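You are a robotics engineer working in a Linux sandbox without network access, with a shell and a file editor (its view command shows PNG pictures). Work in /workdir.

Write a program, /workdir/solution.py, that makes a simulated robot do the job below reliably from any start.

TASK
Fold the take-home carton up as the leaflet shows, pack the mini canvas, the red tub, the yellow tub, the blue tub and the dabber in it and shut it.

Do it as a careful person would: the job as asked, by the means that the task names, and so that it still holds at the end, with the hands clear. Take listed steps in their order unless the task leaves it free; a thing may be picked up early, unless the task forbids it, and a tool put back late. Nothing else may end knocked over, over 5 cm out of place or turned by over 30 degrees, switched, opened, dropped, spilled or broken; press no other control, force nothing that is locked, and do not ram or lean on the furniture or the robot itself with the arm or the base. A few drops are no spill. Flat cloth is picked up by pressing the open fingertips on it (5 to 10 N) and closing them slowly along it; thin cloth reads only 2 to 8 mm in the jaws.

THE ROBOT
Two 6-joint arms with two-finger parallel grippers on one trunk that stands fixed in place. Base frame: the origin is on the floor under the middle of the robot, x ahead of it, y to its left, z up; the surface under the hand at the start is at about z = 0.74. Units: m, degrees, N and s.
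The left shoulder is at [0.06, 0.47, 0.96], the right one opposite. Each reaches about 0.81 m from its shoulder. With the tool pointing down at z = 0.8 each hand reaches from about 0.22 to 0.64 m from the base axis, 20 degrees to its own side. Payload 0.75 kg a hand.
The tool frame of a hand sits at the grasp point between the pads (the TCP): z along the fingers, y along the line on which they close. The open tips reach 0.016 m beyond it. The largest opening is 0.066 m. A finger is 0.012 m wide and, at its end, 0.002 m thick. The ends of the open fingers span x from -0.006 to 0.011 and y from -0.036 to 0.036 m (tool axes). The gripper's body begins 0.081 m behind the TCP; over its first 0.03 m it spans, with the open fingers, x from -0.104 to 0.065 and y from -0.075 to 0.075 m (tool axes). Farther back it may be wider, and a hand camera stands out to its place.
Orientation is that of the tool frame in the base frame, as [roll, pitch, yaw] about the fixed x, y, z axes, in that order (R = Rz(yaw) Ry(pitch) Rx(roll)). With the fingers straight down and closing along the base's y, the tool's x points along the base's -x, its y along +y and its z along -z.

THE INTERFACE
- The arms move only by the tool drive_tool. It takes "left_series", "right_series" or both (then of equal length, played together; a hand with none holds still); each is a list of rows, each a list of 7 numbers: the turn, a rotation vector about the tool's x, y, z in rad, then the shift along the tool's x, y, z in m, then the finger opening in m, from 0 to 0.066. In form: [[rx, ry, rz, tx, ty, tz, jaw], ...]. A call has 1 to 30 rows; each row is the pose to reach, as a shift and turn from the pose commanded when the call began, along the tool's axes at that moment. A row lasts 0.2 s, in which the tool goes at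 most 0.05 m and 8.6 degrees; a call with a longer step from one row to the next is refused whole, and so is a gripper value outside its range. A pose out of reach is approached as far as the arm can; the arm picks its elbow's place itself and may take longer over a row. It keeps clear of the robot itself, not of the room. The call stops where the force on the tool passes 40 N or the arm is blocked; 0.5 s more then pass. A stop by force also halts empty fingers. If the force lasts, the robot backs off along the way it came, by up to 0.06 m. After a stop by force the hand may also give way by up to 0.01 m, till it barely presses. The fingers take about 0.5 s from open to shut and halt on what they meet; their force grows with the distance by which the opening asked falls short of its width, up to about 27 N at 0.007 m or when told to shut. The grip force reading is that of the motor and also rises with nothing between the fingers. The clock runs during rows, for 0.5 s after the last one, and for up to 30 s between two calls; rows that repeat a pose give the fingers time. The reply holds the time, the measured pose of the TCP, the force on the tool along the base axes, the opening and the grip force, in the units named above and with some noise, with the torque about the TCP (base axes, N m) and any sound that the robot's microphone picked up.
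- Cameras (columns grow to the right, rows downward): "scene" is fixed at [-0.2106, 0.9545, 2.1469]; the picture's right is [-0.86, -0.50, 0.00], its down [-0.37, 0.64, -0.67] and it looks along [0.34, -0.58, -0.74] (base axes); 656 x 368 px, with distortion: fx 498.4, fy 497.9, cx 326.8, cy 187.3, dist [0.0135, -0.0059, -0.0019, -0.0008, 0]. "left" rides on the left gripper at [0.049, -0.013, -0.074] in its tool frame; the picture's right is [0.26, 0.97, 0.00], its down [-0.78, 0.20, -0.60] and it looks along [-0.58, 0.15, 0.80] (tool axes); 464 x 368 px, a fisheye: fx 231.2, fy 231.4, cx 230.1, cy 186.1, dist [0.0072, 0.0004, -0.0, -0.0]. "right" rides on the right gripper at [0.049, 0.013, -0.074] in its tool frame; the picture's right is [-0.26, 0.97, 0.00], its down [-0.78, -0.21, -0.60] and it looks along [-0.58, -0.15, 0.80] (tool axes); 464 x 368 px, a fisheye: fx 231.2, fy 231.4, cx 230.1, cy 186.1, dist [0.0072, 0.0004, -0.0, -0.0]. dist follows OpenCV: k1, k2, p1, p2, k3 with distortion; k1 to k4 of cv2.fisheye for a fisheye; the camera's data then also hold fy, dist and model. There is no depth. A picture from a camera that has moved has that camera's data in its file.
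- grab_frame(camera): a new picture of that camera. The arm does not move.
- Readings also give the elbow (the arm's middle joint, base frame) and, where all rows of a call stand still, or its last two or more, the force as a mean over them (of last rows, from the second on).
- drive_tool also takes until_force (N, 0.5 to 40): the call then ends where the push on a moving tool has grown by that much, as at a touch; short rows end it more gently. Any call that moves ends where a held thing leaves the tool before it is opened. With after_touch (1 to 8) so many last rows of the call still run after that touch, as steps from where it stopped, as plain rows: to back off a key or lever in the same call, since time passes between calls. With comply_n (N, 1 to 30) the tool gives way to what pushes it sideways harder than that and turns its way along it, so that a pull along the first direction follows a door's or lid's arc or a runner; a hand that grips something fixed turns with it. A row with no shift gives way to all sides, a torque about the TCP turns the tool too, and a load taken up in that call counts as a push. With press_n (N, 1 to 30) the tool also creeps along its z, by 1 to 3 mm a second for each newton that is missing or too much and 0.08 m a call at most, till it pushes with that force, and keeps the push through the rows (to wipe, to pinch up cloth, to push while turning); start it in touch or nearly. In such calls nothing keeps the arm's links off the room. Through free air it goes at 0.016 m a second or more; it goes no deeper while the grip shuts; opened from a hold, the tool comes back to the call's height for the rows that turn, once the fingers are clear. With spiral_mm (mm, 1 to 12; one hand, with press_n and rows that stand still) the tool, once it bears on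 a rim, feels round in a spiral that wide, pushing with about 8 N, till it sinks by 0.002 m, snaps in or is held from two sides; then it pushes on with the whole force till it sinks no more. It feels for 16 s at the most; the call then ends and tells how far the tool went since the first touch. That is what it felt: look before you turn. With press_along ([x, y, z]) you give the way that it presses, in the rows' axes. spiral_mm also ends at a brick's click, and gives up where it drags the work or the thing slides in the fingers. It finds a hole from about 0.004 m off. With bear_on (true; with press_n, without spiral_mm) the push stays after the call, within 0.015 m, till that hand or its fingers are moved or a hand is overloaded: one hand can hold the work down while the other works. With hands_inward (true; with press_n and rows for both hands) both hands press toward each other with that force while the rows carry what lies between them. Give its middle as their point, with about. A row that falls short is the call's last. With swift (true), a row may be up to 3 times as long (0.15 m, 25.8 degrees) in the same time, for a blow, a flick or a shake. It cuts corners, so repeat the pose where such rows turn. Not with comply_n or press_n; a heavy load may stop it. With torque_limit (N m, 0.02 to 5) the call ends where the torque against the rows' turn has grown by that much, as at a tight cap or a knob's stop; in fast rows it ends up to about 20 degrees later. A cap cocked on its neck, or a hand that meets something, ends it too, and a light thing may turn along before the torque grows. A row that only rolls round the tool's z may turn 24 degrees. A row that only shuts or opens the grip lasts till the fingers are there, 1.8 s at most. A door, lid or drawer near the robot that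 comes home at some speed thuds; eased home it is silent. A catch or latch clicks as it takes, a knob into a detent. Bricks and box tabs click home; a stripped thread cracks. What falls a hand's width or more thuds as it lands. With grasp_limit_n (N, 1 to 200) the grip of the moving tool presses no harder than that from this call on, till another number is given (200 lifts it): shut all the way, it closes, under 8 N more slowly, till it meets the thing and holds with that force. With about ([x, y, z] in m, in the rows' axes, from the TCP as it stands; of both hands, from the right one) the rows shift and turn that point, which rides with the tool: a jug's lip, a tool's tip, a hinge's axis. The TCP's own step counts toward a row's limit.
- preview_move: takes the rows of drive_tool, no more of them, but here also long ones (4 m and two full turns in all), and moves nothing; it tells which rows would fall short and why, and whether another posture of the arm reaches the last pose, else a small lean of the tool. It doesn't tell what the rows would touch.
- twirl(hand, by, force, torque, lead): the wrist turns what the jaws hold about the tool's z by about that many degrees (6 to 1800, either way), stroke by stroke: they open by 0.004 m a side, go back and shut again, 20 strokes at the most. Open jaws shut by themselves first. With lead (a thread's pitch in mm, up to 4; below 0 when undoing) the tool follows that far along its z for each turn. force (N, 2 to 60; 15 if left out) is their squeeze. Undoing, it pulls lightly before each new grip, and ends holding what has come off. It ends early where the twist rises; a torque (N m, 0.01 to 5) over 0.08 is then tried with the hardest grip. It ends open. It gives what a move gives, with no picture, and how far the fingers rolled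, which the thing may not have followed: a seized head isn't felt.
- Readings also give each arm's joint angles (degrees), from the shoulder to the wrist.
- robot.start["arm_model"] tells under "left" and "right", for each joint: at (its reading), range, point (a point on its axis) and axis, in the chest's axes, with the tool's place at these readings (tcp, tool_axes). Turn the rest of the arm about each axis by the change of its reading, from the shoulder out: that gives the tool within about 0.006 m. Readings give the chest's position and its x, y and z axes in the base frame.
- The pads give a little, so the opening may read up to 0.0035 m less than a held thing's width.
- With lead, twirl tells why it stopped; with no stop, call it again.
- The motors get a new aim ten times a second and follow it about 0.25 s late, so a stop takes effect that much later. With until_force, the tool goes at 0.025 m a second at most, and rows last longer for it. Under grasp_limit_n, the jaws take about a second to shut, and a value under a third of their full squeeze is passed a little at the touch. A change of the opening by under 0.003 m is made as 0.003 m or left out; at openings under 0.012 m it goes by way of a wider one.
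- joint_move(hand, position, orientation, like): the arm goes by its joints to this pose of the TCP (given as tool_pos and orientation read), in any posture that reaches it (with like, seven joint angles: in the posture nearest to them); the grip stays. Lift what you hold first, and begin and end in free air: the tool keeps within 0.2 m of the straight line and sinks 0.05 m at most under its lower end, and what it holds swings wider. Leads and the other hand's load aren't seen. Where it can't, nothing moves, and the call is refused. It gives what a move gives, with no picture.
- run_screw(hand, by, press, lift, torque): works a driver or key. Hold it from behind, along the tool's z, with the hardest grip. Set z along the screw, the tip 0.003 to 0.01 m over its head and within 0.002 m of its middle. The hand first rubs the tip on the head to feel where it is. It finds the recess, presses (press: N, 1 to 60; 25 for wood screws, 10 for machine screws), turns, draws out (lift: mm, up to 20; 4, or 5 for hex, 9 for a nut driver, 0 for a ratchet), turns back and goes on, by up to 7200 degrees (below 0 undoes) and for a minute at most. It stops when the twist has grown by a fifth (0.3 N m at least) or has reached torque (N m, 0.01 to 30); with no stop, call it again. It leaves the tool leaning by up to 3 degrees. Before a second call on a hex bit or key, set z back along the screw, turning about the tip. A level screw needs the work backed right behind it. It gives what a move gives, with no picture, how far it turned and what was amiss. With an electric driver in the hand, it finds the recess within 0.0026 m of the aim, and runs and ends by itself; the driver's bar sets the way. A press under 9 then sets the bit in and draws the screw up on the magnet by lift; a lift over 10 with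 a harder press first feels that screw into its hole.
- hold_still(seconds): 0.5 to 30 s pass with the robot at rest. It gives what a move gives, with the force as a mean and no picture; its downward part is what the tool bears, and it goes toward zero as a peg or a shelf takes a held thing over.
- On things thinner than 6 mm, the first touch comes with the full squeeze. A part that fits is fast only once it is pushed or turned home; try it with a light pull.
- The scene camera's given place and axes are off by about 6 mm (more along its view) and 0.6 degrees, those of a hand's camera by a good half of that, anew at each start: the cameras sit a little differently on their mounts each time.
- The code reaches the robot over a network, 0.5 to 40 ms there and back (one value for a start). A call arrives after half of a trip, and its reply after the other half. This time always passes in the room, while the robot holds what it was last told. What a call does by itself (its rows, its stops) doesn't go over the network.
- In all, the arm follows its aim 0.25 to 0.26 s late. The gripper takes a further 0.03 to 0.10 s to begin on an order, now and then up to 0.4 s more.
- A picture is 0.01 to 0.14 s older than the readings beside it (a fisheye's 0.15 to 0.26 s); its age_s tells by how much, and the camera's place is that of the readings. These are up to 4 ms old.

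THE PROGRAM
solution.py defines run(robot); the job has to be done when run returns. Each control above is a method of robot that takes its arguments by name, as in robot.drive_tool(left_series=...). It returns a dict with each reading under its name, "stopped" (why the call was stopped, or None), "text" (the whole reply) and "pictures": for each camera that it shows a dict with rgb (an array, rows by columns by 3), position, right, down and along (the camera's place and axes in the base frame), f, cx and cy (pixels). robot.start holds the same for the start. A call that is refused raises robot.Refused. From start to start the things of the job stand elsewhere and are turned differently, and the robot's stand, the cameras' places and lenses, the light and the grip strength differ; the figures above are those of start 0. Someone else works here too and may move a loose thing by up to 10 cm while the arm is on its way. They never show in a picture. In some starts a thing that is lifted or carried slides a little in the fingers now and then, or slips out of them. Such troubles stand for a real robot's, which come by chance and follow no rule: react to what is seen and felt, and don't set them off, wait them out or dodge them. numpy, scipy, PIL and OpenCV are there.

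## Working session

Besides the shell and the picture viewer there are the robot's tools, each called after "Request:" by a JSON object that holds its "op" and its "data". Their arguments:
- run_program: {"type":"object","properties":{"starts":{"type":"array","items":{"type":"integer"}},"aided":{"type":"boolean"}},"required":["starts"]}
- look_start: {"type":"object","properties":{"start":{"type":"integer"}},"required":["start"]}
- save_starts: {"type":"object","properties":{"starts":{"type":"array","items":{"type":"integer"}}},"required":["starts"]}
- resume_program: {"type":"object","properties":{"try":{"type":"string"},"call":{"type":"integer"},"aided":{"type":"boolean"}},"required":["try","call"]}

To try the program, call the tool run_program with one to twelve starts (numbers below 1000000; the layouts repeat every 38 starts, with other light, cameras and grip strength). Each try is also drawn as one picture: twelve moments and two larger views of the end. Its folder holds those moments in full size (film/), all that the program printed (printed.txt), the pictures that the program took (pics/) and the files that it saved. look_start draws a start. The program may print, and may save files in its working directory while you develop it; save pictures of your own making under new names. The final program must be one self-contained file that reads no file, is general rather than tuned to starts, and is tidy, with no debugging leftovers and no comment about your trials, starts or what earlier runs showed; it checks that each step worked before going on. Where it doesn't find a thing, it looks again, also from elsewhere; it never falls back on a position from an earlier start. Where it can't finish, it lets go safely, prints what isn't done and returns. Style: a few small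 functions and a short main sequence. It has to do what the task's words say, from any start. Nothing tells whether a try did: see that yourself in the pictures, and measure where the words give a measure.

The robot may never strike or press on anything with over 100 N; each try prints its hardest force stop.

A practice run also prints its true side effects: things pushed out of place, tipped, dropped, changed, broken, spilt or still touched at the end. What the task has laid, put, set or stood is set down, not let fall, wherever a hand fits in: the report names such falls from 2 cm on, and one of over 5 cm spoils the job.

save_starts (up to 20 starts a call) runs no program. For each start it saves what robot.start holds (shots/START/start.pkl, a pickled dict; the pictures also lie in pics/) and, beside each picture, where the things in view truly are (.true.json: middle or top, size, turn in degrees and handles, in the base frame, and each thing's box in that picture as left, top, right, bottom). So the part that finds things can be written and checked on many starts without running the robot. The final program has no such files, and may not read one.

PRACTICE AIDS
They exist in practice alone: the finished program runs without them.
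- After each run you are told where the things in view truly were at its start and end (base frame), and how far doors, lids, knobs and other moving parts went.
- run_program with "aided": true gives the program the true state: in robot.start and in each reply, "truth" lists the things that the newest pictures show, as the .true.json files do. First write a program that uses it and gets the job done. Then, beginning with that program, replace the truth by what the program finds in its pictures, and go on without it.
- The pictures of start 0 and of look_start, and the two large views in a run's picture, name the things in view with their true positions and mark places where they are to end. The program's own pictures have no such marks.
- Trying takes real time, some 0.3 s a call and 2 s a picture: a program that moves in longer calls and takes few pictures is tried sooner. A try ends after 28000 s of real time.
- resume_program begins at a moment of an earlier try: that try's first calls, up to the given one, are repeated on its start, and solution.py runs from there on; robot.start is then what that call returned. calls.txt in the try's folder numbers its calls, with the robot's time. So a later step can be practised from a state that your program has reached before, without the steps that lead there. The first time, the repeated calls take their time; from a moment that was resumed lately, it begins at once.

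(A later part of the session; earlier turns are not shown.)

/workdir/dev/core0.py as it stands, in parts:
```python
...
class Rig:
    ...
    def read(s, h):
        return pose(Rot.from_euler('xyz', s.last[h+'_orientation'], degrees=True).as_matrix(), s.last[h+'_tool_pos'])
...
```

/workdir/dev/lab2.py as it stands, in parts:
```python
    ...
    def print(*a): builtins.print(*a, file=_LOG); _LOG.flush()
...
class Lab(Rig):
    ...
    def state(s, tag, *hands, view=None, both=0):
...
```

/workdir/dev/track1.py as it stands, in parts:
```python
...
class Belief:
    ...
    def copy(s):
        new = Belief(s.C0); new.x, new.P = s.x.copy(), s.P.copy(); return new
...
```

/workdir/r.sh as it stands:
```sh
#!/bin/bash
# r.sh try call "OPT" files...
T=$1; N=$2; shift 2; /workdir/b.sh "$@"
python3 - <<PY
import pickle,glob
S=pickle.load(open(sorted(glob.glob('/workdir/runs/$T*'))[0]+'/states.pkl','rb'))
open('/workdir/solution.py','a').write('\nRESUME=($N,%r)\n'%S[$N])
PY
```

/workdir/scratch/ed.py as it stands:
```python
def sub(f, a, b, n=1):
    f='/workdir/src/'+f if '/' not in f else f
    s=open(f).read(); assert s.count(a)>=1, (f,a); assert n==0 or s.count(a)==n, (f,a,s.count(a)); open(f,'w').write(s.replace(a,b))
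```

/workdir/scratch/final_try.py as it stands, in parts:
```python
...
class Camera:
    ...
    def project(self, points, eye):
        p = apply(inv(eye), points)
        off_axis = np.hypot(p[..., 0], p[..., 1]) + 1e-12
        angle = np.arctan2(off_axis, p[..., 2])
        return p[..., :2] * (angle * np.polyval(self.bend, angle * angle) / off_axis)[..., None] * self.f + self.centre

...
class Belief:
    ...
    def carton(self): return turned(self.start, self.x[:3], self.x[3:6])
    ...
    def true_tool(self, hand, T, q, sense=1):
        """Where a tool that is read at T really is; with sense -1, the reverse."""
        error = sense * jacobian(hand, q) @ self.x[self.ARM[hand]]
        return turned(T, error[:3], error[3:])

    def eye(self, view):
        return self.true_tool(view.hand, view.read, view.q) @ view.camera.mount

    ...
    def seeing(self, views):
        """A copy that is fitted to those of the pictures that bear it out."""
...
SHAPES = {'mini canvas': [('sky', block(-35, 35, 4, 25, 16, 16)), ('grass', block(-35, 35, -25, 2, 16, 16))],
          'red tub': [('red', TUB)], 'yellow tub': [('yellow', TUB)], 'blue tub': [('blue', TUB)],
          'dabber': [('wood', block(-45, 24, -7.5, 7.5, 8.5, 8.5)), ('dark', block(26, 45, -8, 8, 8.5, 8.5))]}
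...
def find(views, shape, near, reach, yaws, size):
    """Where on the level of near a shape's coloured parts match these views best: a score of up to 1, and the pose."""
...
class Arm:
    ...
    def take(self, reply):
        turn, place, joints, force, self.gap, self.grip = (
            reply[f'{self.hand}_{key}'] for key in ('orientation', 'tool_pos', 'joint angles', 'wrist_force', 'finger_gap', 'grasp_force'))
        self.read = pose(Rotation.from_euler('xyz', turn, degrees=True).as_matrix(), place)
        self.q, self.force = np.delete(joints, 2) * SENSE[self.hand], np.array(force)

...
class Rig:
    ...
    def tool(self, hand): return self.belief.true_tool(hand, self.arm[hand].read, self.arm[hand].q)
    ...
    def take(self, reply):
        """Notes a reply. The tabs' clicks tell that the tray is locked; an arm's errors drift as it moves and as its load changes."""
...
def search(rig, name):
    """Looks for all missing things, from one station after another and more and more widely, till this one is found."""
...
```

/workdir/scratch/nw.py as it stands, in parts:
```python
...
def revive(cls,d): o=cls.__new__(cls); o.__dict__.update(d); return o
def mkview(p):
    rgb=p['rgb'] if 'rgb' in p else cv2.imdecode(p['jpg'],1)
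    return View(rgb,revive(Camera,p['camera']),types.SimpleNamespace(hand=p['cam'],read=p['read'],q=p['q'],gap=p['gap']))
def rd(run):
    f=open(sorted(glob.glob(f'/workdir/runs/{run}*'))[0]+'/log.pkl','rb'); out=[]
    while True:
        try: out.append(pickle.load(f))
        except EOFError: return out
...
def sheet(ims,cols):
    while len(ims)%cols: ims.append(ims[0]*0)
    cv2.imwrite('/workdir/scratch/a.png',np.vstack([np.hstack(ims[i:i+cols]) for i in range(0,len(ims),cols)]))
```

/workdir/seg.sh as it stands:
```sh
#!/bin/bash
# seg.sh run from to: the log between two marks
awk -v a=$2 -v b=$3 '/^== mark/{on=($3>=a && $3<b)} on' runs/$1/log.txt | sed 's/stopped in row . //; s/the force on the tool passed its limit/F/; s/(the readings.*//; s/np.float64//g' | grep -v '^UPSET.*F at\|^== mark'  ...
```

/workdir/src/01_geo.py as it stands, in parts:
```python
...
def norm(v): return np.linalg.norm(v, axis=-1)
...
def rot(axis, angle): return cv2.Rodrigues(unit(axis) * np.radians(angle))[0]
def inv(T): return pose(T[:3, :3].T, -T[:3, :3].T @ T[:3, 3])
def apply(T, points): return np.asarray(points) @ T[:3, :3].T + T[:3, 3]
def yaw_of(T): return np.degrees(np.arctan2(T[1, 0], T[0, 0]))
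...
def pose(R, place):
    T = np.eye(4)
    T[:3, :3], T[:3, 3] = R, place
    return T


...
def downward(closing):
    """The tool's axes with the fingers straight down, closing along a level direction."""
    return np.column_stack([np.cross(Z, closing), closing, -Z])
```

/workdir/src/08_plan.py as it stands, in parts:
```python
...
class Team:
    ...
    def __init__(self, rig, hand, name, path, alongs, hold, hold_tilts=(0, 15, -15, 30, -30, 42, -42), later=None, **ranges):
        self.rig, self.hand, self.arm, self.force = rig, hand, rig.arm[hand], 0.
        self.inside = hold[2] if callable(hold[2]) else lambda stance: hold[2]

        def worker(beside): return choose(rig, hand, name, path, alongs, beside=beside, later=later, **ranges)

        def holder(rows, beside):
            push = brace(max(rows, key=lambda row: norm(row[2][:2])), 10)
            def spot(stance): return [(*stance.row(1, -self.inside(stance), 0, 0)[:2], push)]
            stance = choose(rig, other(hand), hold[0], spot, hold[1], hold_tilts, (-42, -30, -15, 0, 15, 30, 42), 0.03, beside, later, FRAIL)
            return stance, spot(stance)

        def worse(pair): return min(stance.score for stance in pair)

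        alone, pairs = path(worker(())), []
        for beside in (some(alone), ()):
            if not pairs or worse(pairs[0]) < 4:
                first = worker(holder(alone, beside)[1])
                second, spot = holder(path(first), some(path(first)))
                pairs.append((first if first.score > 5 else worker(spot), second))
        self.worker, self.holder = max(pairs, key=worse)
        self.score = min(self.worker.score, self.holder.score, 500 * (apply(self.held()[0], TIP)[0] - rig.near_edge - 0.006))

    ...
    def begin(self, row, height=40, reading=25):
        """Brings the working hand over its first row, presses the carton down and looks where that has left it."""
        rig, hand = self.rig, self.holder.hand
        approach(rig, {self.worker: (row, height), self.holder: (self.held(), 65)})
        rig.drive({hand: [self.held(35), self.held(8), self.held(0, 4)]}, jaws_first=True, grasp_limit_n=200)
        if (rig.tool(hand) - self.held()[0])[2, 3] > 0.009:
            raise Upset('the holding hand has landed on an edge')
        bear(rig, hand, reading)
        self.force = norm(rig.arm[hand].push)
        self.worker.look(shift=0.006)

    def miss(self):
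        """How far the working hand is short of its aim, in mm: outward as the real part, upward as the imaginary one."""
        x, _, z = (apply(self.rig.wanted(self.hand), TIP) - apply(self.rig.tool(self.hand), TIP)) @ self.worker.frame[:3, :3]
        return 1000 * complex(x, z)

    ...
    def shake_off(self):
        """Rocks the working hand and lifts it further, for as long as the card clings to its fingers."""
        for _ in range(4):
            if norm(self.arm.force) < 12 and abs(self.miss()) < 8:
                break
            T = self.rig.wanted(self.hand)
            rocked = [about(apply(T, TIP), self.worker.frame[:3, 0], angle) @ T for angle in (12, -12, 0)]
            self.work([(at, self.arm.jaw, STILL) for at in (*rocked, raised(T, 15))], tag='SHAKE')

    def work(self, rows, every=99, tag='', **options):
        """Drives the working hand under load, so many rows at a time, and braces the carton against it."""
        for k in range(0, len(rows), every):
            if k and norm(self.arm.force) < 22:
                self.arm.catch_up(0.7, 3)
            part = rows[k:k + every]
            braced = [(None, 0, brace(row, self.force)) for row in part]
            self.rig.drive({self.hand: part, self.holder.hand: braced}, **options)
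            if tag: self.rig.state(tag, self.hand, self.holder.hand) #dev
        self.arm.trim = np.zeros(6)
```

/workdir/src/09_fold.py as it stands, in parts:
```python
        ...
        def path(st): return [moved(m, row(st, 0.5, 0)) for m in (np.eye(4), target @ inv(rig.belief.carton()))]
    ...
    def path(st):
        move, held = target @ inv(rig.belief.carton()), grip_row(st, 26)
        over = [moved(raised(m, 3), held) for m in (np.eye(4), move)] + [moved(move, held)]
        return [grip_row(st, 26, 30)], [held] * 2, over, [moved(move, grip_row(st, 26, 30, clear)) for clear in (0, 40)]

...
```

```bash
cd /workdir && python3 - <<'EOF'
import sys; sys.path.insert(0,'scratch')
from ed import sub
sub('08_plan.py', "if norm(self.arm.force) < 12 and abs(self.miss()) < 8:", "if norm(self.arm.force) < 12 and abs(self.miss()) < 15:")
sub('08_plan.py', "self.rig, self.hand, self.arm, self.force = rig, hand, rig.arm[hand], 0.", "self.rig, self.hand, self.arm, self.force, self.reading = rig, hand, rig.arm[hand], 0., 0.")
sub('08_plan.py', "        self.force = norm(rig.arm[hand].push)\n", "        self.force, self.reading = norm(rig.arm[hand].push), reading\n")
sub('08_plan.py', '''            if tag: self.rig.state(tag, self.hand, self.holder.hand) #dev
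''', '''            if tag: self.rig.state(f'{tag} /{self.force:.0f}', self.hand, self.holder.hand) #dev
            self.force = min(25, self.force + np.clip(0.5 * (self.reading - 2 - norm(self.rig.arm[self.holder.hand].force)), 0, 3))
''')
EOF
./r.sh 045_start12 440 "dict(log=1,until=1700,upto='wingL')"
```

```text
(no output)
```

Request:
{"op": "resume_program", "data": {"try": "045_start12", "call": 440, "aided": true}}

```text
start 12: the program ran to its end; ended at 632 s after 57 calls; force stops 0; side effects: none; picture: runs/049_start12/film.png
truly, at the start (base frame, m): take-home carton middle [0.402, -0.095, 0.741], turned 15.0 degrees; mini canvas middle [0.394, -0.395, 0.754], turned 9.0 degrees; take-home carton inside top [0.401, -0.093, 0.743], turned 15.0 degrees; red tub middle [0.346, 0.372, 0.756], turned -106.0 degrees; yellow tub middle [0.415, 0.352, 0.756], turned -66.0 degrees; blue tub middle [0.484, 0.333, 0.756], turned -26.0 degrees; dabber middle [0.407, -0.509, 0.754], turned 99.0 degrees; take-home carton lid middle [0.342, 0.134, 0.741], turned to -0.0 degrees (shut 90.0, open 0.0); take-home carton left lid wing middle [0.239, 0.11, 0.741], turned to 0.0 degrees (shut 90.0, open 0.0); take-home carton back wall middle [0.371, 0.022, 0.741], turned to -0.0 degrees (shut 90.0, open 0.0); take-home carton lid flap middle [0.314, 0.241, 0.741], turned to 0.0 degrees (shut 90.0, open 0.0); take-home carton right lid wing middle [0.444, 0.163, 0.741], turned to 0.0 degrees (shut 90.0, open 0.0); take-home carton left back ear middle [0.26, -0.008, 0.741], turned to 0.0 degrees (shut 90.0, open 0.0); take-home carton right back ear middle [0.483, 0.05, 0.741], turned to 0.0 degrees (shut 90.0, open 0.0); take-home carton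 left side middle [0.29, -0.124, 0.741], turned to 0.0 degrees (shut 90.0, open 0.0); take-home carton left front ear middle [0.321, -0.243, 0.741], turned to -0.0 degrees (shut 90.0, open 0.0)
truly, at the end (base frame, m): take-home carton middle [0.382, -0.12, 0.742], turned 4.0 degrees; mini canvas middle [0.368, -0.422, 0.754], turned 17.0 degrees; take-home carton inside top [0.382, -0.118, 0.743], turned 4.0 degrees; red tub middle [0.346, 0.372, 0.756], turned -106.0 degrees; yellow tub middle [0.415, 0.352, 0.756], turned -66.0 degrees; blue tub middle [0.484, 0.333, 0.756], turned -26.0 degrees; dabber middle [0.396, -0.533, 0.754], turned 107.0 degrees; take-home carton right lid wing middle [0.449, 0.125, 0.76], turned to 96.8 degrees (shut 90.0, open 0.0); take-home carton left back ear middle [0.31, -0.035, 0.766], turned to 97.2 degrees (shut 90.0, open 0.0); take-home carton back wall middle [0.373, 0.0, 0.742], turned to -0.0 degrees (shut 90.0, open 0.0); take-home carton lid middle [0.365, 0.116, 0.741], turned to 0.0 degrees (shut 90.0, open 0.0); take-home carton right back ear middle [0.44, -0.025, 0.766], turned to 94.5 degrees (shut 90.0, open 0.0); take-home carton left lid wing middle [0.259, 0.111, 0.742], turned to 0.2 degrees (shut 90.0, open 0.0); take-home carton lid flap middle [0.357, 0.226, 0.742], turned to 0.1 degrees (shut 90.0, open 0.0); take-home carton left side middle [0.29, -0.127, 0.766], turned to 88.9 degrees (shut 90.0, open 0.0); take-home carton right side middle [0.474, -0.114, 0.766], turned to 88.7 degrees (shut 90.0, open 0.0)
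truly, parts that move: take-home carton lid turns from 90 (shut) to 0 (open) degrees: -0 at the start, -0 to -0 on the way, 0 at the end; take-home carton left lid wing turns from 90 (shut) to 0 (open) degrees: 0 at the start, 0 to 0.2 on the way, 0.2 at the end; take-home carton back wall turns from 90 (shut) to 0 (open) degrees: -0 at the start, -0 to -0 on the way, -0 at the end; take-home carton lid flap turns from 90 (shut) to 0 (open) degrees: 0 at the start, 0 to 0.1 on the way, 0.1 at the end; take-home carton right lid wing turns from 90 (shut) to 0 (open) degrees: 0 at the start, 0 to 172 on the way, 96.8 at the end; take-home carton left back ear turns from 90 (shut) to 0 (open) degrees: 0 at the start, 0 to 97.2 on the way, 97.2 at the end; take-home carton right back ear turns from 90 (shut) to 0 (open) degrees: 0 at the start, 0 to 94.5 on the way, 94.5 at the end; take-home carton left side turns from 90 (shut) to 0 (open) degrees: 0 at the start, 0 to 88.9 on the way, 88.9 at the end
```

```bash
cd /workdir && cut -c1-190 runs/049_start12/log.txt
```

```text
== mark 440 wingR
ACT wingR lift 4.9
 stances wingR l along 220 lean 0 tilt -7 side -1 score 6.4; wingR r along 205 lean 15 tilt 30 side -1 score 4.9;
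 see 443 lr 0.87 0.87x88 0.87x206 
 see 448 l 0.89 0.89x82 
 see 451 l 0.93 0.93x77 
 #455 edge /6 | l [95 221  6] e[-1 1 1] F[9 8 11] gap 65.3/7 | hold 26 | sideR=89 | [0.371, -0.131, 0.742] -1.0 0
 #456 up /6 | l [89 230  8] e[-6 9 -9] F[32 -9 -4] gap 65.9/9 | hold 28 | | [0.375, -0.127, 0.742] 2.0 0
 #457 up 29 1.4 10 /6 | l [87 231 15] e[-4 10 -8] F[33 -7 -5] gap 65.9/9 | hold 22 | wingR=12 | [0.375, -0.126, 0.742] 2.0 0
 #458 up 41 2.4 7 /8 | l [85 232 20] e[-2 12 -11] F[31 -7 -4] gap 65.9/9 | hold 25 | wingR=20 | [0.376, -0.125, 0.742] 2.0 0
 #459 up 42 3.7 9 /8 | l [83 232 26] e[-4 11 -6] F[28 -4 0] gap 65.9/8 | hold 27 | wingR=28 | [0.376, -0.125, 0.742] 2.0 0
 see 463 l 0.90 0.90x83 
 #467 edge /10 | l [94 223  6] e[-1 3 1] F[9 7 12] gap 65.6/8 | hold 29 | wingR=8 | [0.376, -0.125, 0.742] 2.0 0
 #468 up /10 | l [92 225  8] e[-2 4 -3] F[29 -10 -0] gap 65.9/9 | hold 29 | wingR=10 | [0.377, -0.124, 0.742] 3.0 0
 #469 up 31 0.5 3 /10 | l [89 226 17] e[-1 6 -3] F[26 -8 -1] gap 65.6/8 | hold 27 | wingR=23 | [0.378, -0.124, 0.742] 3.0 0
 #470 up 45 1.0 4 /10 | l [85 227 23] e[1 7 -6] F[25 -8 -2] gap 65.3/7 | hold 27 | wingR=33 | [0.379, -0.123, 0.742] 4.0 0
 #471 up 58 2.0 7 /10 | l [80 227 30] e[3 7 -3] F[22 -6 1] gap 64.6/6 | hold 27 | wingR=47 | [0.379, -0.123, 0.742] 4.0 0
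 #472 up 71 2.7 5 /10 | l [61 222 31] e[-7 2 -3] F[12 -2 0] gap 63.4/3 | hold 26 | wingR=77 | [0.379, -0.123, 0.742] 4.0 0
 #473 up 88 1.5 0 /10 | l [54 221 30] e[-4 1 -4] F[16 -8 1] gap 63.7/4 | hold 25 | wingR=91 | [0.379, -0.123, 0.742] 4.0 0
 #474 up 98 0.7 0 /11 | l [49 221 29] e[-4 0 -5] F[14 -8 1] gap 63.7/3 | hold 25 | wingR=103 | [0.379, -0.123, 0.742] 4.0 0
 see 480 lr 0.95 0.92x110 0.95x244 
  -> 480 t=611 [ 0.378 -0.126] 4 wingR=57(56)
== mark 480 wingR
ACT wingR lay 8.8
 stances wingR l along 280 lean -8 tilt -10 side -1 score 8.8; wingR r along 175 lean 30 tilt 0 side 1 score 10.4;
 see 483 lr 0.82 0.90x66 0.82x193 
 see 485 l 0.87 0.87x70 
 #488 lay /4 | l [98 277 32] e[-0 2 3] F[10 -3 1] gap 0.0/18 | hold 22 | wingR=83 | [0.382, -0.119, 0.742] 4.0 0
 #489 lay /4 | l [68 278 25] e[-1 3 -3] F[12 -4 0] gap 0.0/18 | hold 26 | wingR=134 | [0.382, -0.118, 0.742] 4.0 0
 #490 lay /4 | l [57 278  8] e[1 2 -1] F[3 2 16] gap 0.0/18 | hold 20 | wingR=172 | [0.382, -0.118, 0.742] 4.0 0
 #491 lay /6 | l [57 278  8] e[1 2 -1] F[3 2 13] gap 0.0/18 | hold 23 | | [0.382, -0.118, 0.742] 4.0 0
 #493 off /6 | l [97 280 42] e[-7  5 -12] F[-9 5 3] gap 0.0/18 | hold 23 | wingR=98 | [0.382, -0.118, 0.742] 4.0 0
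 see 497 lr 0.87 0.87x91 0.87x278 
  -> 497 t=632 [ 0.383 -0.118] 4 wingR=99(97)
== mark 497 end
```

```bash
cd /workdir && W=170 ./seg.sh 045_start12 700 900 | head -70; grep -c . runs/045_start12/log.txt; grep '^ board' runs/045_start12/log.txt
```

```text
ACT flap lay 5.2
 stances flap l along 0 lean 18 tilt -10 side 1 score 8.8; flap r along 0 lean -30 tilt 15 side 1 score 5.2;
 see 718 lr 0.88 0.85x99 0.88x202 
 see 720 l 0.85 0.85x104 
 #723 lay | l [-4 347 32] e[0 3 4] F[-10  9  9] gap 0.0/18 | hold 22 | flap=71 | [0.401, -0.112, 0.742] -4.0 0
 #724 lay | l [-6 315 29] e[-1 -7 -2] F[-9 8 5] gap 0.0/17 | hold 25 | flap=124 | [0.402, -0.111, 0.742] -4.0 0
 see 730 lr 0.84 0.85x135 0.84x267 flap+16
  -> 730 t=927 [ 0.399 -0.121] -2 flap=87(72)
DONE 1 927
ACT back lift_lid 2.6
 stances flap l along 0 lean -30 tilt 0 side -1 score 2.6; sideL r along -30 lean 0 tilt 0 side -1 score 14.5;
 see 733 lr 0.84 0.85x194 0.84x287 top+9 inner-7 flap+15
 see 739 l 0.85 0.85x195 top+9 inner-7 flap+15
 #744 grip | l [3 328 26] e[-1 -1 1] F[1 -1 -0] gap 2.9/7 | hold 19 | flap=84 | [0.402, -0.116, 0.741] -3.0 0
 #745 lid | l [2 308 106] e[-2 5 -7] F[8 -10 -4] gap 2.6/12 | hold 16 | lid=3 flap=86 | [0.404, -0.112, 0.741] -3.0 0
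 see 750 lr 0.94 0.92x205 0.94x326 top+8 inner-9
  -> 750 t=950 [ 0.405 -0.114] -3 top=89(81) inner=89(98) back=6(nan) flap=74(72) sideL=93(92)
ACT back raise_back 7.4
 stances back l along 0 lean 0 tilt 0 side 1 score 7.4; sideL r along -30 lean -30 tilt 0 side -1 score 10.2;
 see 753 lr 0.87 0.86x202 0.87x350 top+8 inner-9 mm+9
 see 757 l 0.88 0.88x190 top+6 inner-7 flap+4 mm+7
   !! 758 (left hand): F at 40 N ; 
 see 765 lr 0.92 0.90x149 0.92x288 top+7 inner-6
  -> 765 t=967 [ 0.403 -0.116] -4 top=90(83)
ACT back raise_back 6.6
 stances back l along 0 lean -8 tilt 0 side 1 score 6.6; sideL r along -30 lean -30 tilt 0 side -1 score 10.3;
 see 768 lr 0.86 0.88x187 0.86x336 top+7 inner-6 flap+4 mm+7
 see 770 l 0.87 0.87x176 top+5 inner-4 flap+4 mm+7
 see 778 lr 0.92 0.91x148 0.92x285 top+5 inner-4 flap+4
  -> 778 t=982 [ 0.402 -0.116] -4
ACT back raise_back 6.4
 stances back l along 0 lean 8 tilt 0 side 1 score 6.4; sideL r along -30 lean -30 tilt 0 side -1 score 10.3;
 see 781 lr 0.86 0.87x263 0.86x413 top+5 inner-5 flap+4
 see 785 l 0.87 0.87x252 flap+4
 see 794 lr 0.92 0.91x145 0.92x279 flap+4
  -> 794 t=999 [ 0.402 -0.117] -4
ACT back raise_back 7.6
 stances back l along 0 lean 0 tilt 0 side 1 score 7.6; sideL r along -30 lean -30 tilt 0 side -1 score 10.3;
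 see 797 lr 0.83 0.84x218 0.83x371 flap+4
 see 803 l 0.86 0.86x204 flap+4
 see 812 lr 0.92 0.91x146 0.92x282 flap+4
  -> 812 t=1018 [ 0.401 -0.12 ] -5
ACT back raise_back 6.6
 stances back l along 0 lean -8 tilt 0 side 1 score 6.6; sideL r along -30 lean -30 tilt 0 side -1 score 10.3;
 see 815 lr 0.84 0.87x179 0.84x329 flap+4
 see 819 l 0.87 0.87x175 flap+4
 see 828 lr 0.92 0.90x146 0.92x281 flap+4
  -> 828 t=1035 [ 0.401 -0.12 ] -5
ACT back raise_back 6.6
 stances back l along 0 lean 8 tilt 0 side 1 score 6.6; sideL r along -30 lean -30 tilt 0 side -1 score 10.2;
 see 831 lr 0.86 0.88x270 0.86x421 flap+4
 see 835 l 0.87 0.87x254 top-4 inner+4 flap+4
 see 843 lr 0.91 0.89x143 0.91x281 inner+4 flap+4
  -> 843 t=1052 [ 0.4   -0.122] -6
ACT back raise_back 4.6
 stances back l along 0 lean -18 tilt 0 side 1 score 4.6; sideL r along -30 lean -30 tilt 0 side -1 score 10.2;
 see 846 lr 0.86 0.89x169 0.86x321 top-4 inner+4 flap+4
 see 851 l 0.89 0.89x168 top-5 inner+5 flap+4
 see 861 lr 0.91 0.90x143 0.91x286 top-4 inner+5 flap+4
  -> 861 t=1071 [ 0.4   -0.124] -6
ACT back raise_back 4.1
 stances back l along 0 lean 18 tilt 0 side 1 score 4.1; sideL r along -30 lean -30 tilt 0 side -1 score 10.2;
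 see 864 lr 0.86 0.90x234 0.86x381 top-5 inner+5 flap+4
 see 870 l 0.90 0.90x221 top-5 inner+5 flap+4
 see 878 lr 0.92 0.91x141 0.92x280 top-5 inner+6 flap+4
  -> 878 t=1091 [ 0.4   -0.124] -7
ACT back raise_back 7.7
 stances back l along 0 lean 0 tilt 0 side 1 score 7.7; sideL r along -30 lean -30 tilt 0 side -1 score 10.2;
 see 881 lr 0.86 0.86x207 0.86x352 top-5 inner+5 flap+4
 see 886 l 0.88 0.88x198 top-6 inner+5 flap+4
690
 board 0.56 [0.432 0.35 ] 162 edge 0.262
 board 0.55 [ 0.4   -0.458] 96 edge 0.262
```

```bash
cd /workdir && for f in runs/04[345]_start*/log.txt; do n=$(grep -c '#[0-9]* wall' $f); [ $n -gt 0 ] && echo $f $n; done; grep -B6 -A6 '#[0-9]* wall' runs/045_start*/log.txt | cut -c1-200 | head -60; cat scratch/placed.py scratch/downs.py
```

```text
runs/043_start0/log.txt 3
runs/043_start1/log.txt 3
runs/043_start11/log.txt 3
runs/043_start13/log.txt 3
runs/043_start14/log.txt 3
runs/043_start16/log.txt 6
runs/043_start2/log.txt 3
runs/043_start3/log.txt 3
runs/043_start4/log.txt 3
runs/043_start5/log.txt 3
runs/043_start7/log.txt 3
runs/043_start8/log.txt 3
runs/045_start10/log.txt 3
runs/045_start12/log.txt 3
runs/045_start14/log.txt 3
runs/045_start15/log.txt 3
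runs/045_start17/log.txt 3
runs/045_start18/log.txt 3
runs/045_start19/log.txt 3
runs/045_start39/log.txt 3
runs/045_start49/log.txt 3
runs/045_start6/log.txt 3
runs/045_start9/log.txt 3
runs/045_start10/log.txt-  -> 282 t=364 [ 0.405 -0.045] -5 front=13(14) top=64(58) inner=-6(1)
runs/045_start10/log.txt-== mark 282 front
runs/045_start10/log.txt-ACT front roll_front 7.6
runs/045_start10/log.txt- stances front r along 0 lean 0 tilt 0 side -1 score 14.1; front l along 0 lean 0 tilt 42 side -1 score 7.6;
runs/045_start10/log.txt- see 285 rl 0.83 0.81x240 0.83x419 inner-4
runs/045_start10/log.txt- see 290 r 0.80 0.80x239 
runs/045_start10/log.txt: #294 wall | r [ 0 -124  31] e[1 3 7] F[-0 -3 -5] gap 0.0/26 | hold 27 | front=53 top=58 inner=1 | [0.407, -0.05, 0.741] -5.0 0
runs/045_start10/log.txt: #295 wall | r [ 0 -107  36] e[1 -3 -2] F[-1 -6 1] gap 0.0/26 | hold 24 | front=78 top=56 fearL=86 fearR=88 | [0.407, -0.051, 0.741] -5.0 0
runs/045_start10/log.txt: #296 wall | r [ 0 -100  37] e[0 -2 -1] F[-1 -7 -0] gap 0.0/25 | hold 24 | front=89 top=51 fearL=100 fearR=102 | [0.407, -0.051, 0.741] -5.0 0
runs/045_start10/log.txt- see 299 r 0.80 0.80x111 top+9 inner-4
runs/045_start10/log.txt- #302 over | r [-2 -124  52] e[-2 3 1] F[-4 -5 3] gap 55.4/0 | hold 23 | front=60 top=60 fearL=80 fearR=79 | [0.407, -0.051, 0.741] -5.0 0
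runs/045_start10/log.txt- #303 over | r [-2 -97 49] e[-2 1 0] F[-5 -4 4] gap 48.2/0 | hold 23 | front=76 top=66 fearL=90 fearR=91 | [0.407, -0.051, 0.741] -5.0 0
runs/045_start10/log.txt- #304 over | r [-2 -94 50] e[-1 -2 -0] F[-3 -3 -4] gap 41.4/0 | hold 23 | top=71 inner=4 fearL=93 fearR=95 | [0.407, -0.051, 0.741] -5.0 0
runs/045_start10/log.txt- #305 over | r [-0 -89 50] e[-0 0 3] F[-2 -2 5] gap 32.2/3 | hold 22 | front=86 top=77 sideL=82 fearL=109 fearR=112 | [0.407, -0.051, 0.741] -5.0 0
runs/045_start10/log.txt- #306 over | r [0 -88 45] e[1 -1 -0] F[-7 -11 22] gap 28.6/1 | hold 22 | top=94 inner=6 sideL=91 fearL=106 | [0.407, -0.051, 0.741] -5.0 0
--
runs/045_start12/log.txt-  -> 297 t=385 [ 0.412 -0.09 ] -5 front=12(12) top=67(62) inner=-6(1)
runs/045_start12/log.txt-== mark 297 front
runs/045_start12/log.txt-ACT front roll_front 10.5
runs/045_start12/log.txt- stances front r along 0 lean -18 tilt 0 side -1 score 10.5; front l along 0 lean 0 tilt 30 side -1 score 10.5;
runs/045_start12/log.txt- see 300 rl 0.85 0.84x259 0.85x408 inner-4
runs/045_start12/log.txt- see 302 r 0.83 0.83x260 
runs/045_start12/log.txt: #306 wall | r [-3 -125  29] e[3 3 5] F[-1 -5 -4] gap 0.0/18 | hold 22 | front=52 top=62 inner=1 | [0.417, -0.096, 0.741] -5.0 0
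runs/045_start12/log.txt: #307 wall | r [-6 -104  37] e[-0 0 -2] F[-1 -6 0] gap 0.0/18 | hold 28 | front=84 top=58 fearL=93 fearR=96 | [0.417, -0.096, 0.741] -5.0 0
runs/045_start12/log.txt: #308 wall | r [-6 -99 37] e[-0 -1 -2] F[-2 -7 -1] gap 0.0/18 | hold 27 | front=92 top=54 fearL=103 fearR=106 | [0.417, -0.096, 0.741] -5.0 0
runs/045_start12/log.txt- see 311 r 0.76 0.76x143 top+4
runs/045_start12/log.txt- #314 over | r [-7 -128  52] e[-1 0 0] F[-6 -3 3] gap 55.4/0 | hold 24 | front=57 top=62 fearL=81 fearR=79 | [0.417, -0.097, 0.741] -5.0 0
runs/045_start12/log.txt- #315 over | r [-7 -98 49] e[-1 1 -1] F[-5 -3 4] gap 48.3/0 | hold 23 | front=73 top=72 fearL=86 fearR=90 | [0.418, -0.097, 0.741] -5.0 0
runs/045_start12/log.txt- #316 over | r [-6 -95 50] e[-1 -2 -1] F[-3 -3 -4] gap 41.3/1 | hold 25 | top=76 inner=4 fearL=90 fearR=96 | [0.418, -0.098, 0.741] -5.0 0
runs/045_start12/log.txt- #317 over | r [-5 -94 45] e[0 -4 -3] F[-5 -4 11] gap 32.0/2 | hold 19 | front=78 top=97 inner=7 sideL=90 fearL=92 fearR=104 | [0.418, -0.098, 0.741] -5.0 0
runs/045_start12/log.txt- #318 over | r [-5 -92 47] e[1 -4 1] F[-8 -11 27] gap 29.1/4 | hold 18 | front=79 top=93 inner=13 fearL=94 fearR=106 | [0.418, -0.098, 0.741] -5.0 0
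--
runs/045_start14/log.txt-  -> 294 t=395 [ 0.409 -0.052] -6 front=12(12) top=67(63) inner=-5(1)
runs/045_start14/log.txt-== mark 294 front
runs/045_start14/log.txt-ACT front roll_front 10.5
runs/045_start14/log.txt- stances front r along 0 lean -18 tilt 0 side -1 score 10.5; front l along 0 lean 0 tilt 30 side -1 score 10.6;
runs/045_start14/log.txt- see 297 rl 0.76 0.71x271 0.76x436 inner-5 mm+9
runs/045_start14/log.txt- see 299 r 0.72 0.72x279 inner-4 mm+9
runs/045_start14/log.txt: #303 wall | r [-2 -122  26] e[4 6 2] F[-0 -5 -4] gap 0.0/26 | hold 28 | front=56 top=63 inner=1 | [0.408, -0.061, 0.741] -5.0 0
runs/045_start14/log.txt: #304 wall | r [-5 -105  34] e[0 -2 -4] F[-0 -8 0] gap 0.0/25 | hold 28 | front=82 top=58 fearL=93 fearR=96 | [0.408, -0.062, 0.741] -5.0 0
runs/045_start14/log.txt: #305 wall | r [-5 -99 37] e[0 -1 -2] F[-4 -11 -3] gap 0.0/26 | hold 28 | front=94 top=52 fearL=112 fearR=111 | [0.408, -0.062, 0.741] -5.0 0
runs/045_start14/log.txt- see 308 r 0.68 0.68x88 top+11
runs/045_start14/log.txt- #311 over | r [-8 -125  48] e[-3 -0 -1] F[-5 -5 4] gap 56.8/0 | hold 21 | front=60 top=65 fearL=80 fearR=79 | [0.409, -0.062, 0.741] -5.0 0
runs/045_start14/log.txt- #312 over | r [-6 -99 49] e[-0 -1 1] F[-3 -4 -0] gap 47.3/0 | hold 20 | front=76 top=71 fearL=93 fearR=95 | [0.409, -0.063, 0.741] -5.0 0
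runs/045_start14/log.txt- #313 over | r [-6 -93 50] e[-0 -1 -0] F[-2 -3 -1] gap 40.5/1 | hold 19 | front=80 top=74 inner=4 fearL=101 fearR=103 | [0.409, -0.063, 0.741] -5.0 0
runs/045_start14/log.txt- #314 over | r [-6 -91 44] e[-0 -2 -3] F[-1 -1 7] gap 32.3/2 | hold 17 | front=83 top=96 sideL=91 fearL=105 fearR=110 | [0.409, -0.063, 0.741] -5.0 0
runs/045_start14/log.txt- #315 over | r [-6 -91 46] e[-0 -4 0] F[-8 -11 26] gap 28.6/3 | hold 18 | inner=8 | [0.409, -0.063, 0.741] -5.0 0
--
runs/045_start15/log.txt-  -> 345 t=430 [ 0.408 -0.071] -6 front=16(15) top=52(56)
runs/045_start15/log.txt-== mark 345 front
runs/045_start15/log.txt-ACT front roll_front 10.3
runs/045_start15/log.txt- stances front r along 0 lean -18 tilt 0 side -1 score 10.4; front l along 0 lean 0 tilt 30 side -1 score 10.3;
runs/045_start15/log.txt- see 348 rl 0.86 0.87x271 0.86x429 top-7 inner+4
runs/045_start15/log.txt- see 352 r 0.88 0.88x269 top-7 inner+4
runs/045_start15/log.txt: #356 wall | r [-5 -127  30] e[-0 0 5] F[-2 -4 -4] gap 0.0/19 | hold 24 | front=50 top=56 inner=1 | [0.41, -0.076, 0.741] -6.0 0
runs/045_start15/log.txt: #357 wall | r [-4 -106  37] e[1 -1 -2] F[-1 -5 0] gap 0.0/20 | hold 24 | front=81 top=53 fearL=89 fearR=91 | [0.411, -0.076, 0.741] -6.0 0
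runs/045_start15/log.txt: #358 wall | r [-4 -99 40] e[1 -1 0] F[-5 -7 -3] gap 0.0/19 | hold 24 | front=91 top=48 fearL=102 fearR=104 | [0.411, -0.076, 0.741] -6.0 0
runs/045_start15/log.txt- see 361 r 0.77 0.77x105 top+4
runs/045_start15/log.txt- #364 over | r [-3 -128  54] e[1 1 1] F[-6 -3 3] gap 54.3/0 | hold 22 | front=60 top=58 fearL=80 fearR=78 | [0.411, -0.076, 0.741] -6.0 0
runs/045_start15/log.txt- #365 over | r [-4 -100  51] e[1 -0 0] F[-5 -5 3] gap 47.5/0 | hold 23 | front=76 top=65 fearL=89 fearR=92 | [0.411, -0.076, 0.741] -6.0 0
import sys,glob,re,numpy as np
NOM=eval(sys.argv[2]) if len(sys.argv)>2 else dict(m=(-30,-38),r=(-10,13),y=(-42,53),b=(22,53),d=(48,-25)); A={}
for run in sys.argv[1].split(','):
  for f in sorted(glob.glob(f'runs/{run}_start*/log.txt'),key=lambda f:int(re.search(r'start(\d+)',f)[1])):
    T=open(f).read(); out=[]
    for m in re.finditer(r' pick (\w+) ?\w* (\w)\w+ lean (\S+) take.*?\n(?:(?! pick ).*\n)*? #(\d+) down \| . \[(.*?)\] e\[(.*?)\] F\[(.*?)\] gap (\S+)/.*\| \[(.*?)\] (\S+) .*\n((?:(?!== mark).*\n)*)',T):
        z=re.search(r'sighted .* (\S+) \[(.*?)\] (\S+) true \[(.*?)\] (\S+)',m[11])
        if not z: out.append('-'); continue
        c=np.array(eval(m[9])); a=np.radians(float(m[10])); p=np.array(eval(z[4]))-c
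        q=1000*np.array([p[0]*np.cos(a)+p[1]*np.sin(a),-p[0]*np.sin(a)+p[1]*np.cos(a)])-NOM[m[1][0]]
        A.setdefault((m[1][0]),[]).append(q)
        out.append(f"{m[1][0]}{m[3]}:{q[0]:.0f},{q[1]:.0f} g{float(m[8]):.0f} {z[1][1:]}"+('!' if p[2]>.0135 else ''))
    if out: print(run,re.search(r'start(\d+)',f)[1].ljust(2),*[o.ljust(22) for o in out])
for k,v in A.items(): print(k,np.mean(v,0).round(1),np.std(v,0).round(1))
import sys,glob,re
for run in sys.argv[1].split(','):
  for f in sorted(glob.glob(f'runs/{run}_start*/log.txt'),key=lambda f:int(re.search(r'start(\d+)',f)[1])):
    T=open(f).read(); out=[]
    for m in re.finditer(r' pick (\w+) ?\w* (\w)\w+ lean (\S+) take.*?\n(?:(?! pick ).*\n)*? #(\d+) down \| . \[(.*?)\] e\[(.*?)\] F\[(.*?)\].*\n((?:(?!== mark).*\n)*)',T):
        z=re.search(r'true \[.*, (\S+)\]',m[8]); e=m[6].split()
        out.append(f"{m[1][0]}{m[2]}{m[3]}:{','.join(e)}"+(f'#{m[4]}' if int(e[2])>5 else '')+(f'(z{z[1][2:]})' if z and float(z[1])>.7535 else '' if z else '(?)'))
    if out: print(run,re.search(r'start(\d+)',f)[1].ljust(2),*[o.ljust(18) for o in out])
```

```bash
cd /workdir && python3 scratch/placed.py 043,045 | cut -c1-150; python3 scratch/downs.py 043,045 | cut -c1-130; python3 - <<'EOF'
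import glob,re,numpy as np
A={}
for f in glob.glob('runs/04[35]_start*/log.txt'):
    T=open(f).read()
    for m in re.finditer(r' #\d+ down .*\n(?:.*\n){0,3}? sighted (\w+).* (\S+) \[(.*?)\] (\S+) true \[(.*?)\] (\S+)',T):
        p=np.array(list(map(float,m[3].split()))); t=np.array(eval(m[5]))
        A.setdefault(m[1],[]).append([*(1000*(p-t)[:2]),float(m[2])])
for k,v in A.items(): v=np.array(v); print(k,len(v),v.mean(0).round(2),v.std(0).round(2),abs(v).max(0).round(1))
EOF
```

```text
043 0  m0:-0,-0 g50 .64       r-27:3,-16 g35 .47!    y-15:2,8 g34 .33       b15:5,1 g35 .56        d0:-4,7 g16 .43       
043 1  m0:7,14 g50 .70        r-27:-2,8 g34 .51      y0:-1,9 g34 .48        b-15:-0,6 g34 .53      d15:3,5 g16 .60       
043 2  m0:1,-7 g50 .68        r-27:1,-5 g35 .55      y-15:4,-2 g35 .46      b-27:4,3 g35 .52       d0:0,-6 g16 .73       
043 3  m27:-2,7 g50 .66       r-27:-0,5 g35 .56      y-15:3,4 g35 .47       b-27:-1,-3 g35 .56     d0:-5,10 g16 .64      
043 4  m0:-2,3 g49 .68        r-27:-2,-0 g35 .55     y-15:-9,0 g35 .49      b-27:-1,-2 g35 .53     d0:3,-2 g16 .58       
043 5  m0:-6,7 g50 .71        r-27:1,2 g35 .55       y-15:-6,9 g34 .44      b-27:-3,8 g33 .50      d0:-5,3 g16 .59       
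043 7  m0:6,3 g50 .65         r-27:0,8 g33 .54       y-15:0,1 g34 .48       b-27:1,0 g35 .52       d0:3,-1 g16 .46       
043 8  m0:-3,-4 g50 .69       r-27:-4,-2 g35 .52     y-15:-11,1 g35 .47     b-27:-4,3 g34 .52      d0:-0,3 g16 .72       
043 11 m0:8,3 g49 .68         r-27:-4,1 g35 .54      y-15:-2,8 g34 .47      b-27:-1,-5 g35 .54     d0:3,-4 g16 .70       
043 13 m0:-5,3 g50 .65        r-27:-1,-4 g35 .56     y-15:-0,1 g35 .49      b-27:-3,1 g35 .53      d0:-2,-17 g16 .64     
043 16 m0:6,6 g50 .62         r-27:-3,12 g34 .52     y-15:1,-6 g35 .45      b-27:5,0 g35 .52       d0:-0,-8 g16 .69      
045 6  m0:-3,-7 g49 .66       r-27:-4,-4 g35 .56     y-15:2,10 g35 .44      b-27:5,1 g34 .53       d0:-0,0 g16 .60       
045 9  m0:3,6 g49 .70         r15:-3,1 g35 .56       y0:0,-5 g35 .48        b15:0,10 g35 .57       d0:-1,-8 g16 .68      
045 10 m0:1,-3 g49 .69        r-27:1,3 g35 .54       y-15:2,1 g35 .49       b-27:1,-5 g35 .54      d0:-0,-3 g16 .68      
045 12 m0:5,-1 g50 .70        r-27:-3,19 g34 .51     y-15:2,4 g34 .49       b-27:-0,-1 g35 .55     d0:-3,3 g16 .62       
045 14 m0:3,-4 g50 .67        r-27:-6,16 g34 .49     y-15:-2,-8 g34 .50     b-27:-5,0 g34 .52      d0:-4,-2 g16 .67      
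045 15 m0:-2,8 g49 .69        -                      y0:-0,4 g33 .51        b15:-3,5 g34 .56       d0:0,-1 g16 .65       
045 17 m0:-5,7 g50 .70        r-27:-0,-2 g35 .57     y-15:2,2 g35 .48       b-27:-8,0 g35 .55      d0:-4,7 g16 .64       
045 18 m0:-4,1 g49 .63        r-27:4,10 g34 .52      y0:-1,4 g33 .50        b-15:0,-0 g35 .54      d0:-1,6 g16 .66       
045 19 m0:-1,9 g49 .68        r15:3,-0 g34 .58!      y0:-3,-1 g35 .43       b15:4,5 g35 .56        d0:2,-4 g16 .67       
045 39 m0:1,4 g50 .68         r-27:-0,9 g34 .53      y-15:-2,7 g34 .47      b-15:-3,5 g34 .53      d0:-2,-1 g16 .74      
045 49 m0:-4,-2 g50 .67       r-27:2,6 g35 .55       y-15:0,5 g34 .46       b-27:-1,3 g35 .53      d0:0,-8 g16 .71       
m [0.1 2.4] [4.1 5.4]
r [-0.8  3.2] [2.6 7.7]
y [-0.9  2.5] [3.6 4.8]
b [-0.4  1.6] [3.4 3.8]
d [-0.8 -1. ] [2.5 6.1]
043 0  mr0:-1,2,-0        rl-27:4,-7,12#831(z761) yl-15:3,3,3        bl15:6,-1,6#873    dr0:-3,0,1        
043 1  mr0:4,2,5          rl-27:-1,-2,3      yl0:-2,-0,2        bl-15:1,-1,2       dr15:1,-1,1       
043 2  mr0:1,-2,-0        rl-27:2,-5,8#648   yl-15:4,-1,3       bl-27:4,-1,4       dr0:-2,0,0        
043 3  mr27:2,1,1         rl-27:0,2,3        yl-15:4,2,2        bl-27:0,-2,4       dr0:-3,2,-3       
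043 4  mr0:2,2,-0         rl-27:1,-2,3       yl-15:-3,-2,2      bl-27:-0,-1,2      dr0:4,-2,3        
043 5  mr0:-1,1,4         rl-27:1,-1,4       yl-15:-1,2,3       bl-27:-1,-2,2      dr0:-2,1,0        
043 7  mr0:6,0,3          rl-27:-0,-2,2      yl-15:1,-2,2       bl-27:2,-3,3       dr0:4,-2,0        
043 8  mr0:-2,-1,-0       rl-27:-1,-2,3      yl-15:-3,-3,3      bl-27:-2,-1,2      dr0:-0,2,1        
043 11 mr0:5,-1,1         rl-27:-0,-4,7#666  yl-15:1,-1,4       bl-27:-2,-2,4      dr0:2,-3,1        
043 13 mr0:-1,-2,0        rl-27:-1,-2,3      yl-15:0,-0,3       bl-27:-1,0,2       dr0:1,-3,0        
043 16 mr0:3,2,4          rl-27:2,0,2        yl-15:2,-5,3       bl-27:2,-0,4       dr0:1,-2,1        
045 6  mr0:4,-0,-1        rl-27:-2,-2,2      yl-15:4,3,2        bl-27:4,-2,2       dr0:0,0,-1        
045 9  mr0:2,2,1          rl15:-3,1,1        yl0:2,-4,1         bl15:2,5,1         dr0:-0,-1,-0      
045 10 mr0:1,3,-3         rl-27:2,-2,8#614   yl-15:0,2,0        bl-27:1,-3,7#650   dr0:-0,-1,6#668   
045 12 mr0:0,2,3          rl-27:1,4,2        yl-15:1,-1,0       bl-27:1,-3,3       dr0:-2,-1,0       
045 14 mr0:4,0,4          rl-27:-1,1,0       yl-15:3,-11,18#760 bl-27:-1,-1,2      dr0:-4,1,-1       
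045 15 mr0:-2,5,0         rl-27:4,-10,22#677(?) yl0:4,0,-0         bl15:1,4,-1        dr0:2,-0,-0       
045 17 mr0:-2,3,-0        rl-27:0,-3,4       yl-15:1,1,-0       bl-27:-4,-0,2      dr0:-2,1,4        
045 18 mr0:1,-2,-1        rl-27:4,-1,-0      yl0:-2,-2,-2       bl-15:1,1,2        dr0:-1,-0,-1      
045 19 mr0:-1,4,0         rl15:2,-2,5(z76)   yl0:-3,-2,-1       bl15:4,-0,4        dr0:2,0,1         
045 39 mr0:-1,-0,5        rl-27:1,-2,1       yl-15:-0,1,2       bl-15:0,-1,1       dr0:-2,0,-0       
045 49 mr0:-3,1,1         rl-27:-0,-0,2      yl-15:-2,-2,-0     bl-27:-2,-3,5      dr0:0,-3,2        
mini 22 [-0.28  3.65  0.67] [4.74 3.   0.02] [11.6 10.6  0.7]
red 21 [ 0.6  -1.12  0.54] [4.84 3.67 0.03] [14.2  9.9  0.6]
yellow 22 [1.25 1.45 0.47] [4.46 3.33 0.04] [11.8  9.9  0.5]
blue 22 [1.3  1.09 0.54] [4.53 3.74 0.02] [10.5  9.5  0.6]
dabber 22 [-0.6   2.97  0.64] [4.78 3.75 0.08] [11.6 10.8  0.7]
```

```bash
cd /workdir && cat scratch/looks.py scratch/lib.py | head -70
```

```text
exec(open('/workdir/scratch/nw.py').read())
run=sys.argv[1]; ns=[int(a) for a in sys.argv[2:]]; ims=[]
for e in rd(run):
    if e['n'] in ns:
        vs=[mkview(p) for p in e['pics']]
        best=max((revive(Belief,b).seeing(vs) for b in e['beliefs']),key=lambda b:b.score)
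        for v in vs:
            B=best.fitted(v); ims.append(overlay(v,B,f"{e['n']} {v.hand} {B.share:.2f}"))
sheet(ims,3)
import sys,os
_d='/workdir/dev/'
for f in ('core0','cam0','model0','kin0','track0'): exec(open(_d+f+'.py').read())
np.set_printoptions(suppress=True,linewidth=200,precision=4)
NICE={'left side':'sideL','right side':'sideR','left front ear':'fearL','right front ear':'fearR','left back ear':'bearL','right back ear':'bearR','front wall':'front','wall top':'top','inner wall':'inner','back wall':'back','lid':'lid','lid flap':'flap','left lid wing':'wingL','right lid wing':'wingR'}
def overlay(pic,dbg,sc=1.5,tag=''):
    uv,n,kind,hid,tot,r=dbg; im=cv2.resize(pic['rgb'][:,:,::-1],None,fx=sc,fy=sc,interpolation=cv2.INTER_CUBIC)
    for p,k,h,t in zip(uv,kind,hid,tot):
        if not h: cv2.circle(im,tuple(np.round(((p+.5)*sc-.5)*8).astype(int).tolist()),9,[(0,200,0),(255,160,0),(0,200,255),(255,0,255)][k] if t>.2 else (0,0,255),-1,cv2.LINE_AA,3)
    im=cv2.rotate(im,cv2.ROTATE_180); cv2.putText(im,tag,(4,14),0,0.5,(0,255,255),1); return im
def sheet(ims,cols,fn='/workdir/scratch/a.png'):
    ims=list(ims)
    while len(ims)%cols: ims.append(ims[0]*0)
    cv2.imwrite(fn,np.vstack([np.hstack(ims[i:i+cols]) for i in range(0,len(ims),cols)]))
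```

```bash
cd /workdir && cat scratch/nw.py; cat > scratch/inhand.py <<'EOF'
exec(open('/workdir/scratch/nw.py').read())
import re
NOM=dict(m=(-30,-38),r=(-10,13),y=(-42,53),b=(22,53),d=(48,-25)); A={}; ims=[]
for run in sys.argv[1].split(','):
  for f in sorted(glob.glob(f'/workdir/runs/{run}_start*/log.txt'),key=lambda f:int(re.search(r'start(\d+)',f)[1])):
    T=open(f).read(); E=list(rd(f.split('/')[-2])); out=[]
    for m in re.finditer(r' pick (\w+ ?\w*) (left|right) lean (\S+) take.*?\n(?:(?! pick ).*\n)*? #(\d+) down \| . \[(.*?)\] e\[(.*?)\] F\[(.*?)\] gap (\S+)/.*\| \[(.*?)\] (\S+) .*\n((?:(?!== mark).*\n)*)',T):
        z=re.search(r'sighted .* (\S+) \[(.*?)\] (\S+) true \[(.*?)\] (\S+)',m[11])
        if not z: continue
        name,hand,lean,n=m[1],m[2],int(m[3]),int(m[4])
        c=np.array(eval(m[9])); a=np.radians(float(m[10])); p=np.array(eval(z[4]))-c
        q=1000*np.array([p[0]*np.cos(a)+p[1]*np.sin(a),-p[0]*np.sin(a)+p[1]*np.cos(a)])-NOM[name[0]]
        e=[e for e in E if e['n']<n and e['tag']=='look'][-1]
        vs=[mkview(p) for p in e['pics']]; B=revive(Belief,e['beliefs'][0]).seeing(vs); v=[v for v in vs if v.hand==hand][0]; v.eye=B.eye(v)
        R=rot(Y,lean)@downward(Y); tool=B.true_tool(hand,v.read,v.q); H=tool@inv(pose(R,0.0115*Z-R@[0.003,0,0.007]))
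        yaws=[0] if 'tub' in name else [yaw_of(H)+k+d for k in (0,180) for d in range(-12,13,3)]
        s,F=find([v],SHAPES[name],H[:3,3],0.025,yaws,0.001)
        d=1000*(F-H)[:3,3]@B.carton()[:3,:3]; ee=np.array(list(map(float,m[6].split())))
        A.setdefault(name[0],[]).append([*q,*d[:2],*ee[:2]])
        out.append(f"{name[0]}{lean}:{q[0]:.0f},{q[1]:.0f} h{d[0]:.0f},{d[1]:.0f} {s:.2f}")
        if name[0] in sys.argv[2:]:
            im=v.rgb[...,::-1].copy()
            for P,col in ((H,(0,255,0)),(F,(255,0,255))):
                for _,part in SHAPES[name]:
                    for u in v.camera.project(apply(P,part),v.eye): cv2.circle(im,tuple(u.astype(int).tolist()),2,col,-1)
            im=cv2.resize(cv2.rotate(im,cv2.ROTATE_180),None,fx=.6,fy=.6); cv2.putText(im,out[-1],(4,14),0,.45,(0,255,255),1); ims.append(im)
    print(run,re.search(r'start(\d+)',f)[1].ljust(2),*[o.ljust(24) for o in out])
for k,v in A.items():
    v=np.array(v); r=v[:,:2]-v[:,2:4]; print(k,v[:,:2].mean(0).round(1),v[:,:2].std(0).round(1),'less in-hand',r.mean(0).round(1),r.std(0).round(1),'less e',(r-v[:,4:]).mean(0).round(1),(r-v[:,4:]).std(0).round(1))
if ims: sheet(ims[:20],5)
EOF
python3 scratch/inhand.py 043,045 r
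```

```text
import sys,pickle,os,glob,types,time
os.environ['OMP_NUM_THREADS']=os.environ['OPENBLAS_NUM_THREADS']='1'
for f in sorted(glob.glob('/workdir/src/[01]*.py')): exec(compile(open(f).read(),f,'exec'))
cv2.setNumThreads(1); np.set_printoptions(suppress=True,linewidth=200)
def revive(cls,d): o=cls.__new__(cls); o.__dict__.update(d); return o
def mkview(p):
    rgb=p['rgb'] if 'rgb' in p else cv2.imdecode(p['jpg'],1)
    return View(rgb,revive(Camera,p['camera']),types.SimpleNamespace(hand=p['cam'],read=p['read'],q=p['q'],gap=p['gap']))
def rd(run):
    f=open(sorted(glob.glob(f'/workdir/runs/{run}*'))[0]+'/log.pkl','rb'); out=[]
    while True:
        try: out.append(pickle.load(f))
        except EOFError: return out
def overlay(v,B,tag='',sc=1.):
    im=v.rgb[:,:,::-1].copy(); im[v.blind>0,0]=110; im=cv2.resize(im,None,fx=sc,fy=sc,interpolation=cv2.INTER_CUBIC)
    if B is not None and hasattr(B,'debug'):
        uv,n,kind,hidden,total,r=B.debug
        for p,k,h,t in zip(uv,kind,hidden,total):
            c=(120,60,60) if h else ((0,200,0) if k<2 else (200,200,0)) if t>.15 else (0,0,255) if k<2 else (0,140,255)
            cv2.circle(im,tuple(((p+.5)*sc).astype(int).tolist()),1,c,-1)
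    im=cv2.rotate(im,cv2.ROTATE_180); cv2.putText(im,tag,(4,14),0,.5,(0,255,255),1); return im
def sheet(ims,cols):
    while len(ims)%cols: ims.append(ims[0]*0)
    cv2.imwrite('/workdir/scratch/a.png',np.vstack([np.hstack(ims[i:i+cols]) for i in range(0,len(ims),cols)]))Traceback (most recent call last):
  File "/workdir/scratch/inhand.py", line 6, in <module>
    T=open(f).read(); E=list(rd(f.split('/')[-2])); out=[]
                             ~~^^^^^^^^^^^^^^^^^^
  File "<string>", line 10, in rd
FileNotFoundError: [Errno 2] No such file or directory: '/workdir/runs/043_start0/log.pkl'
```

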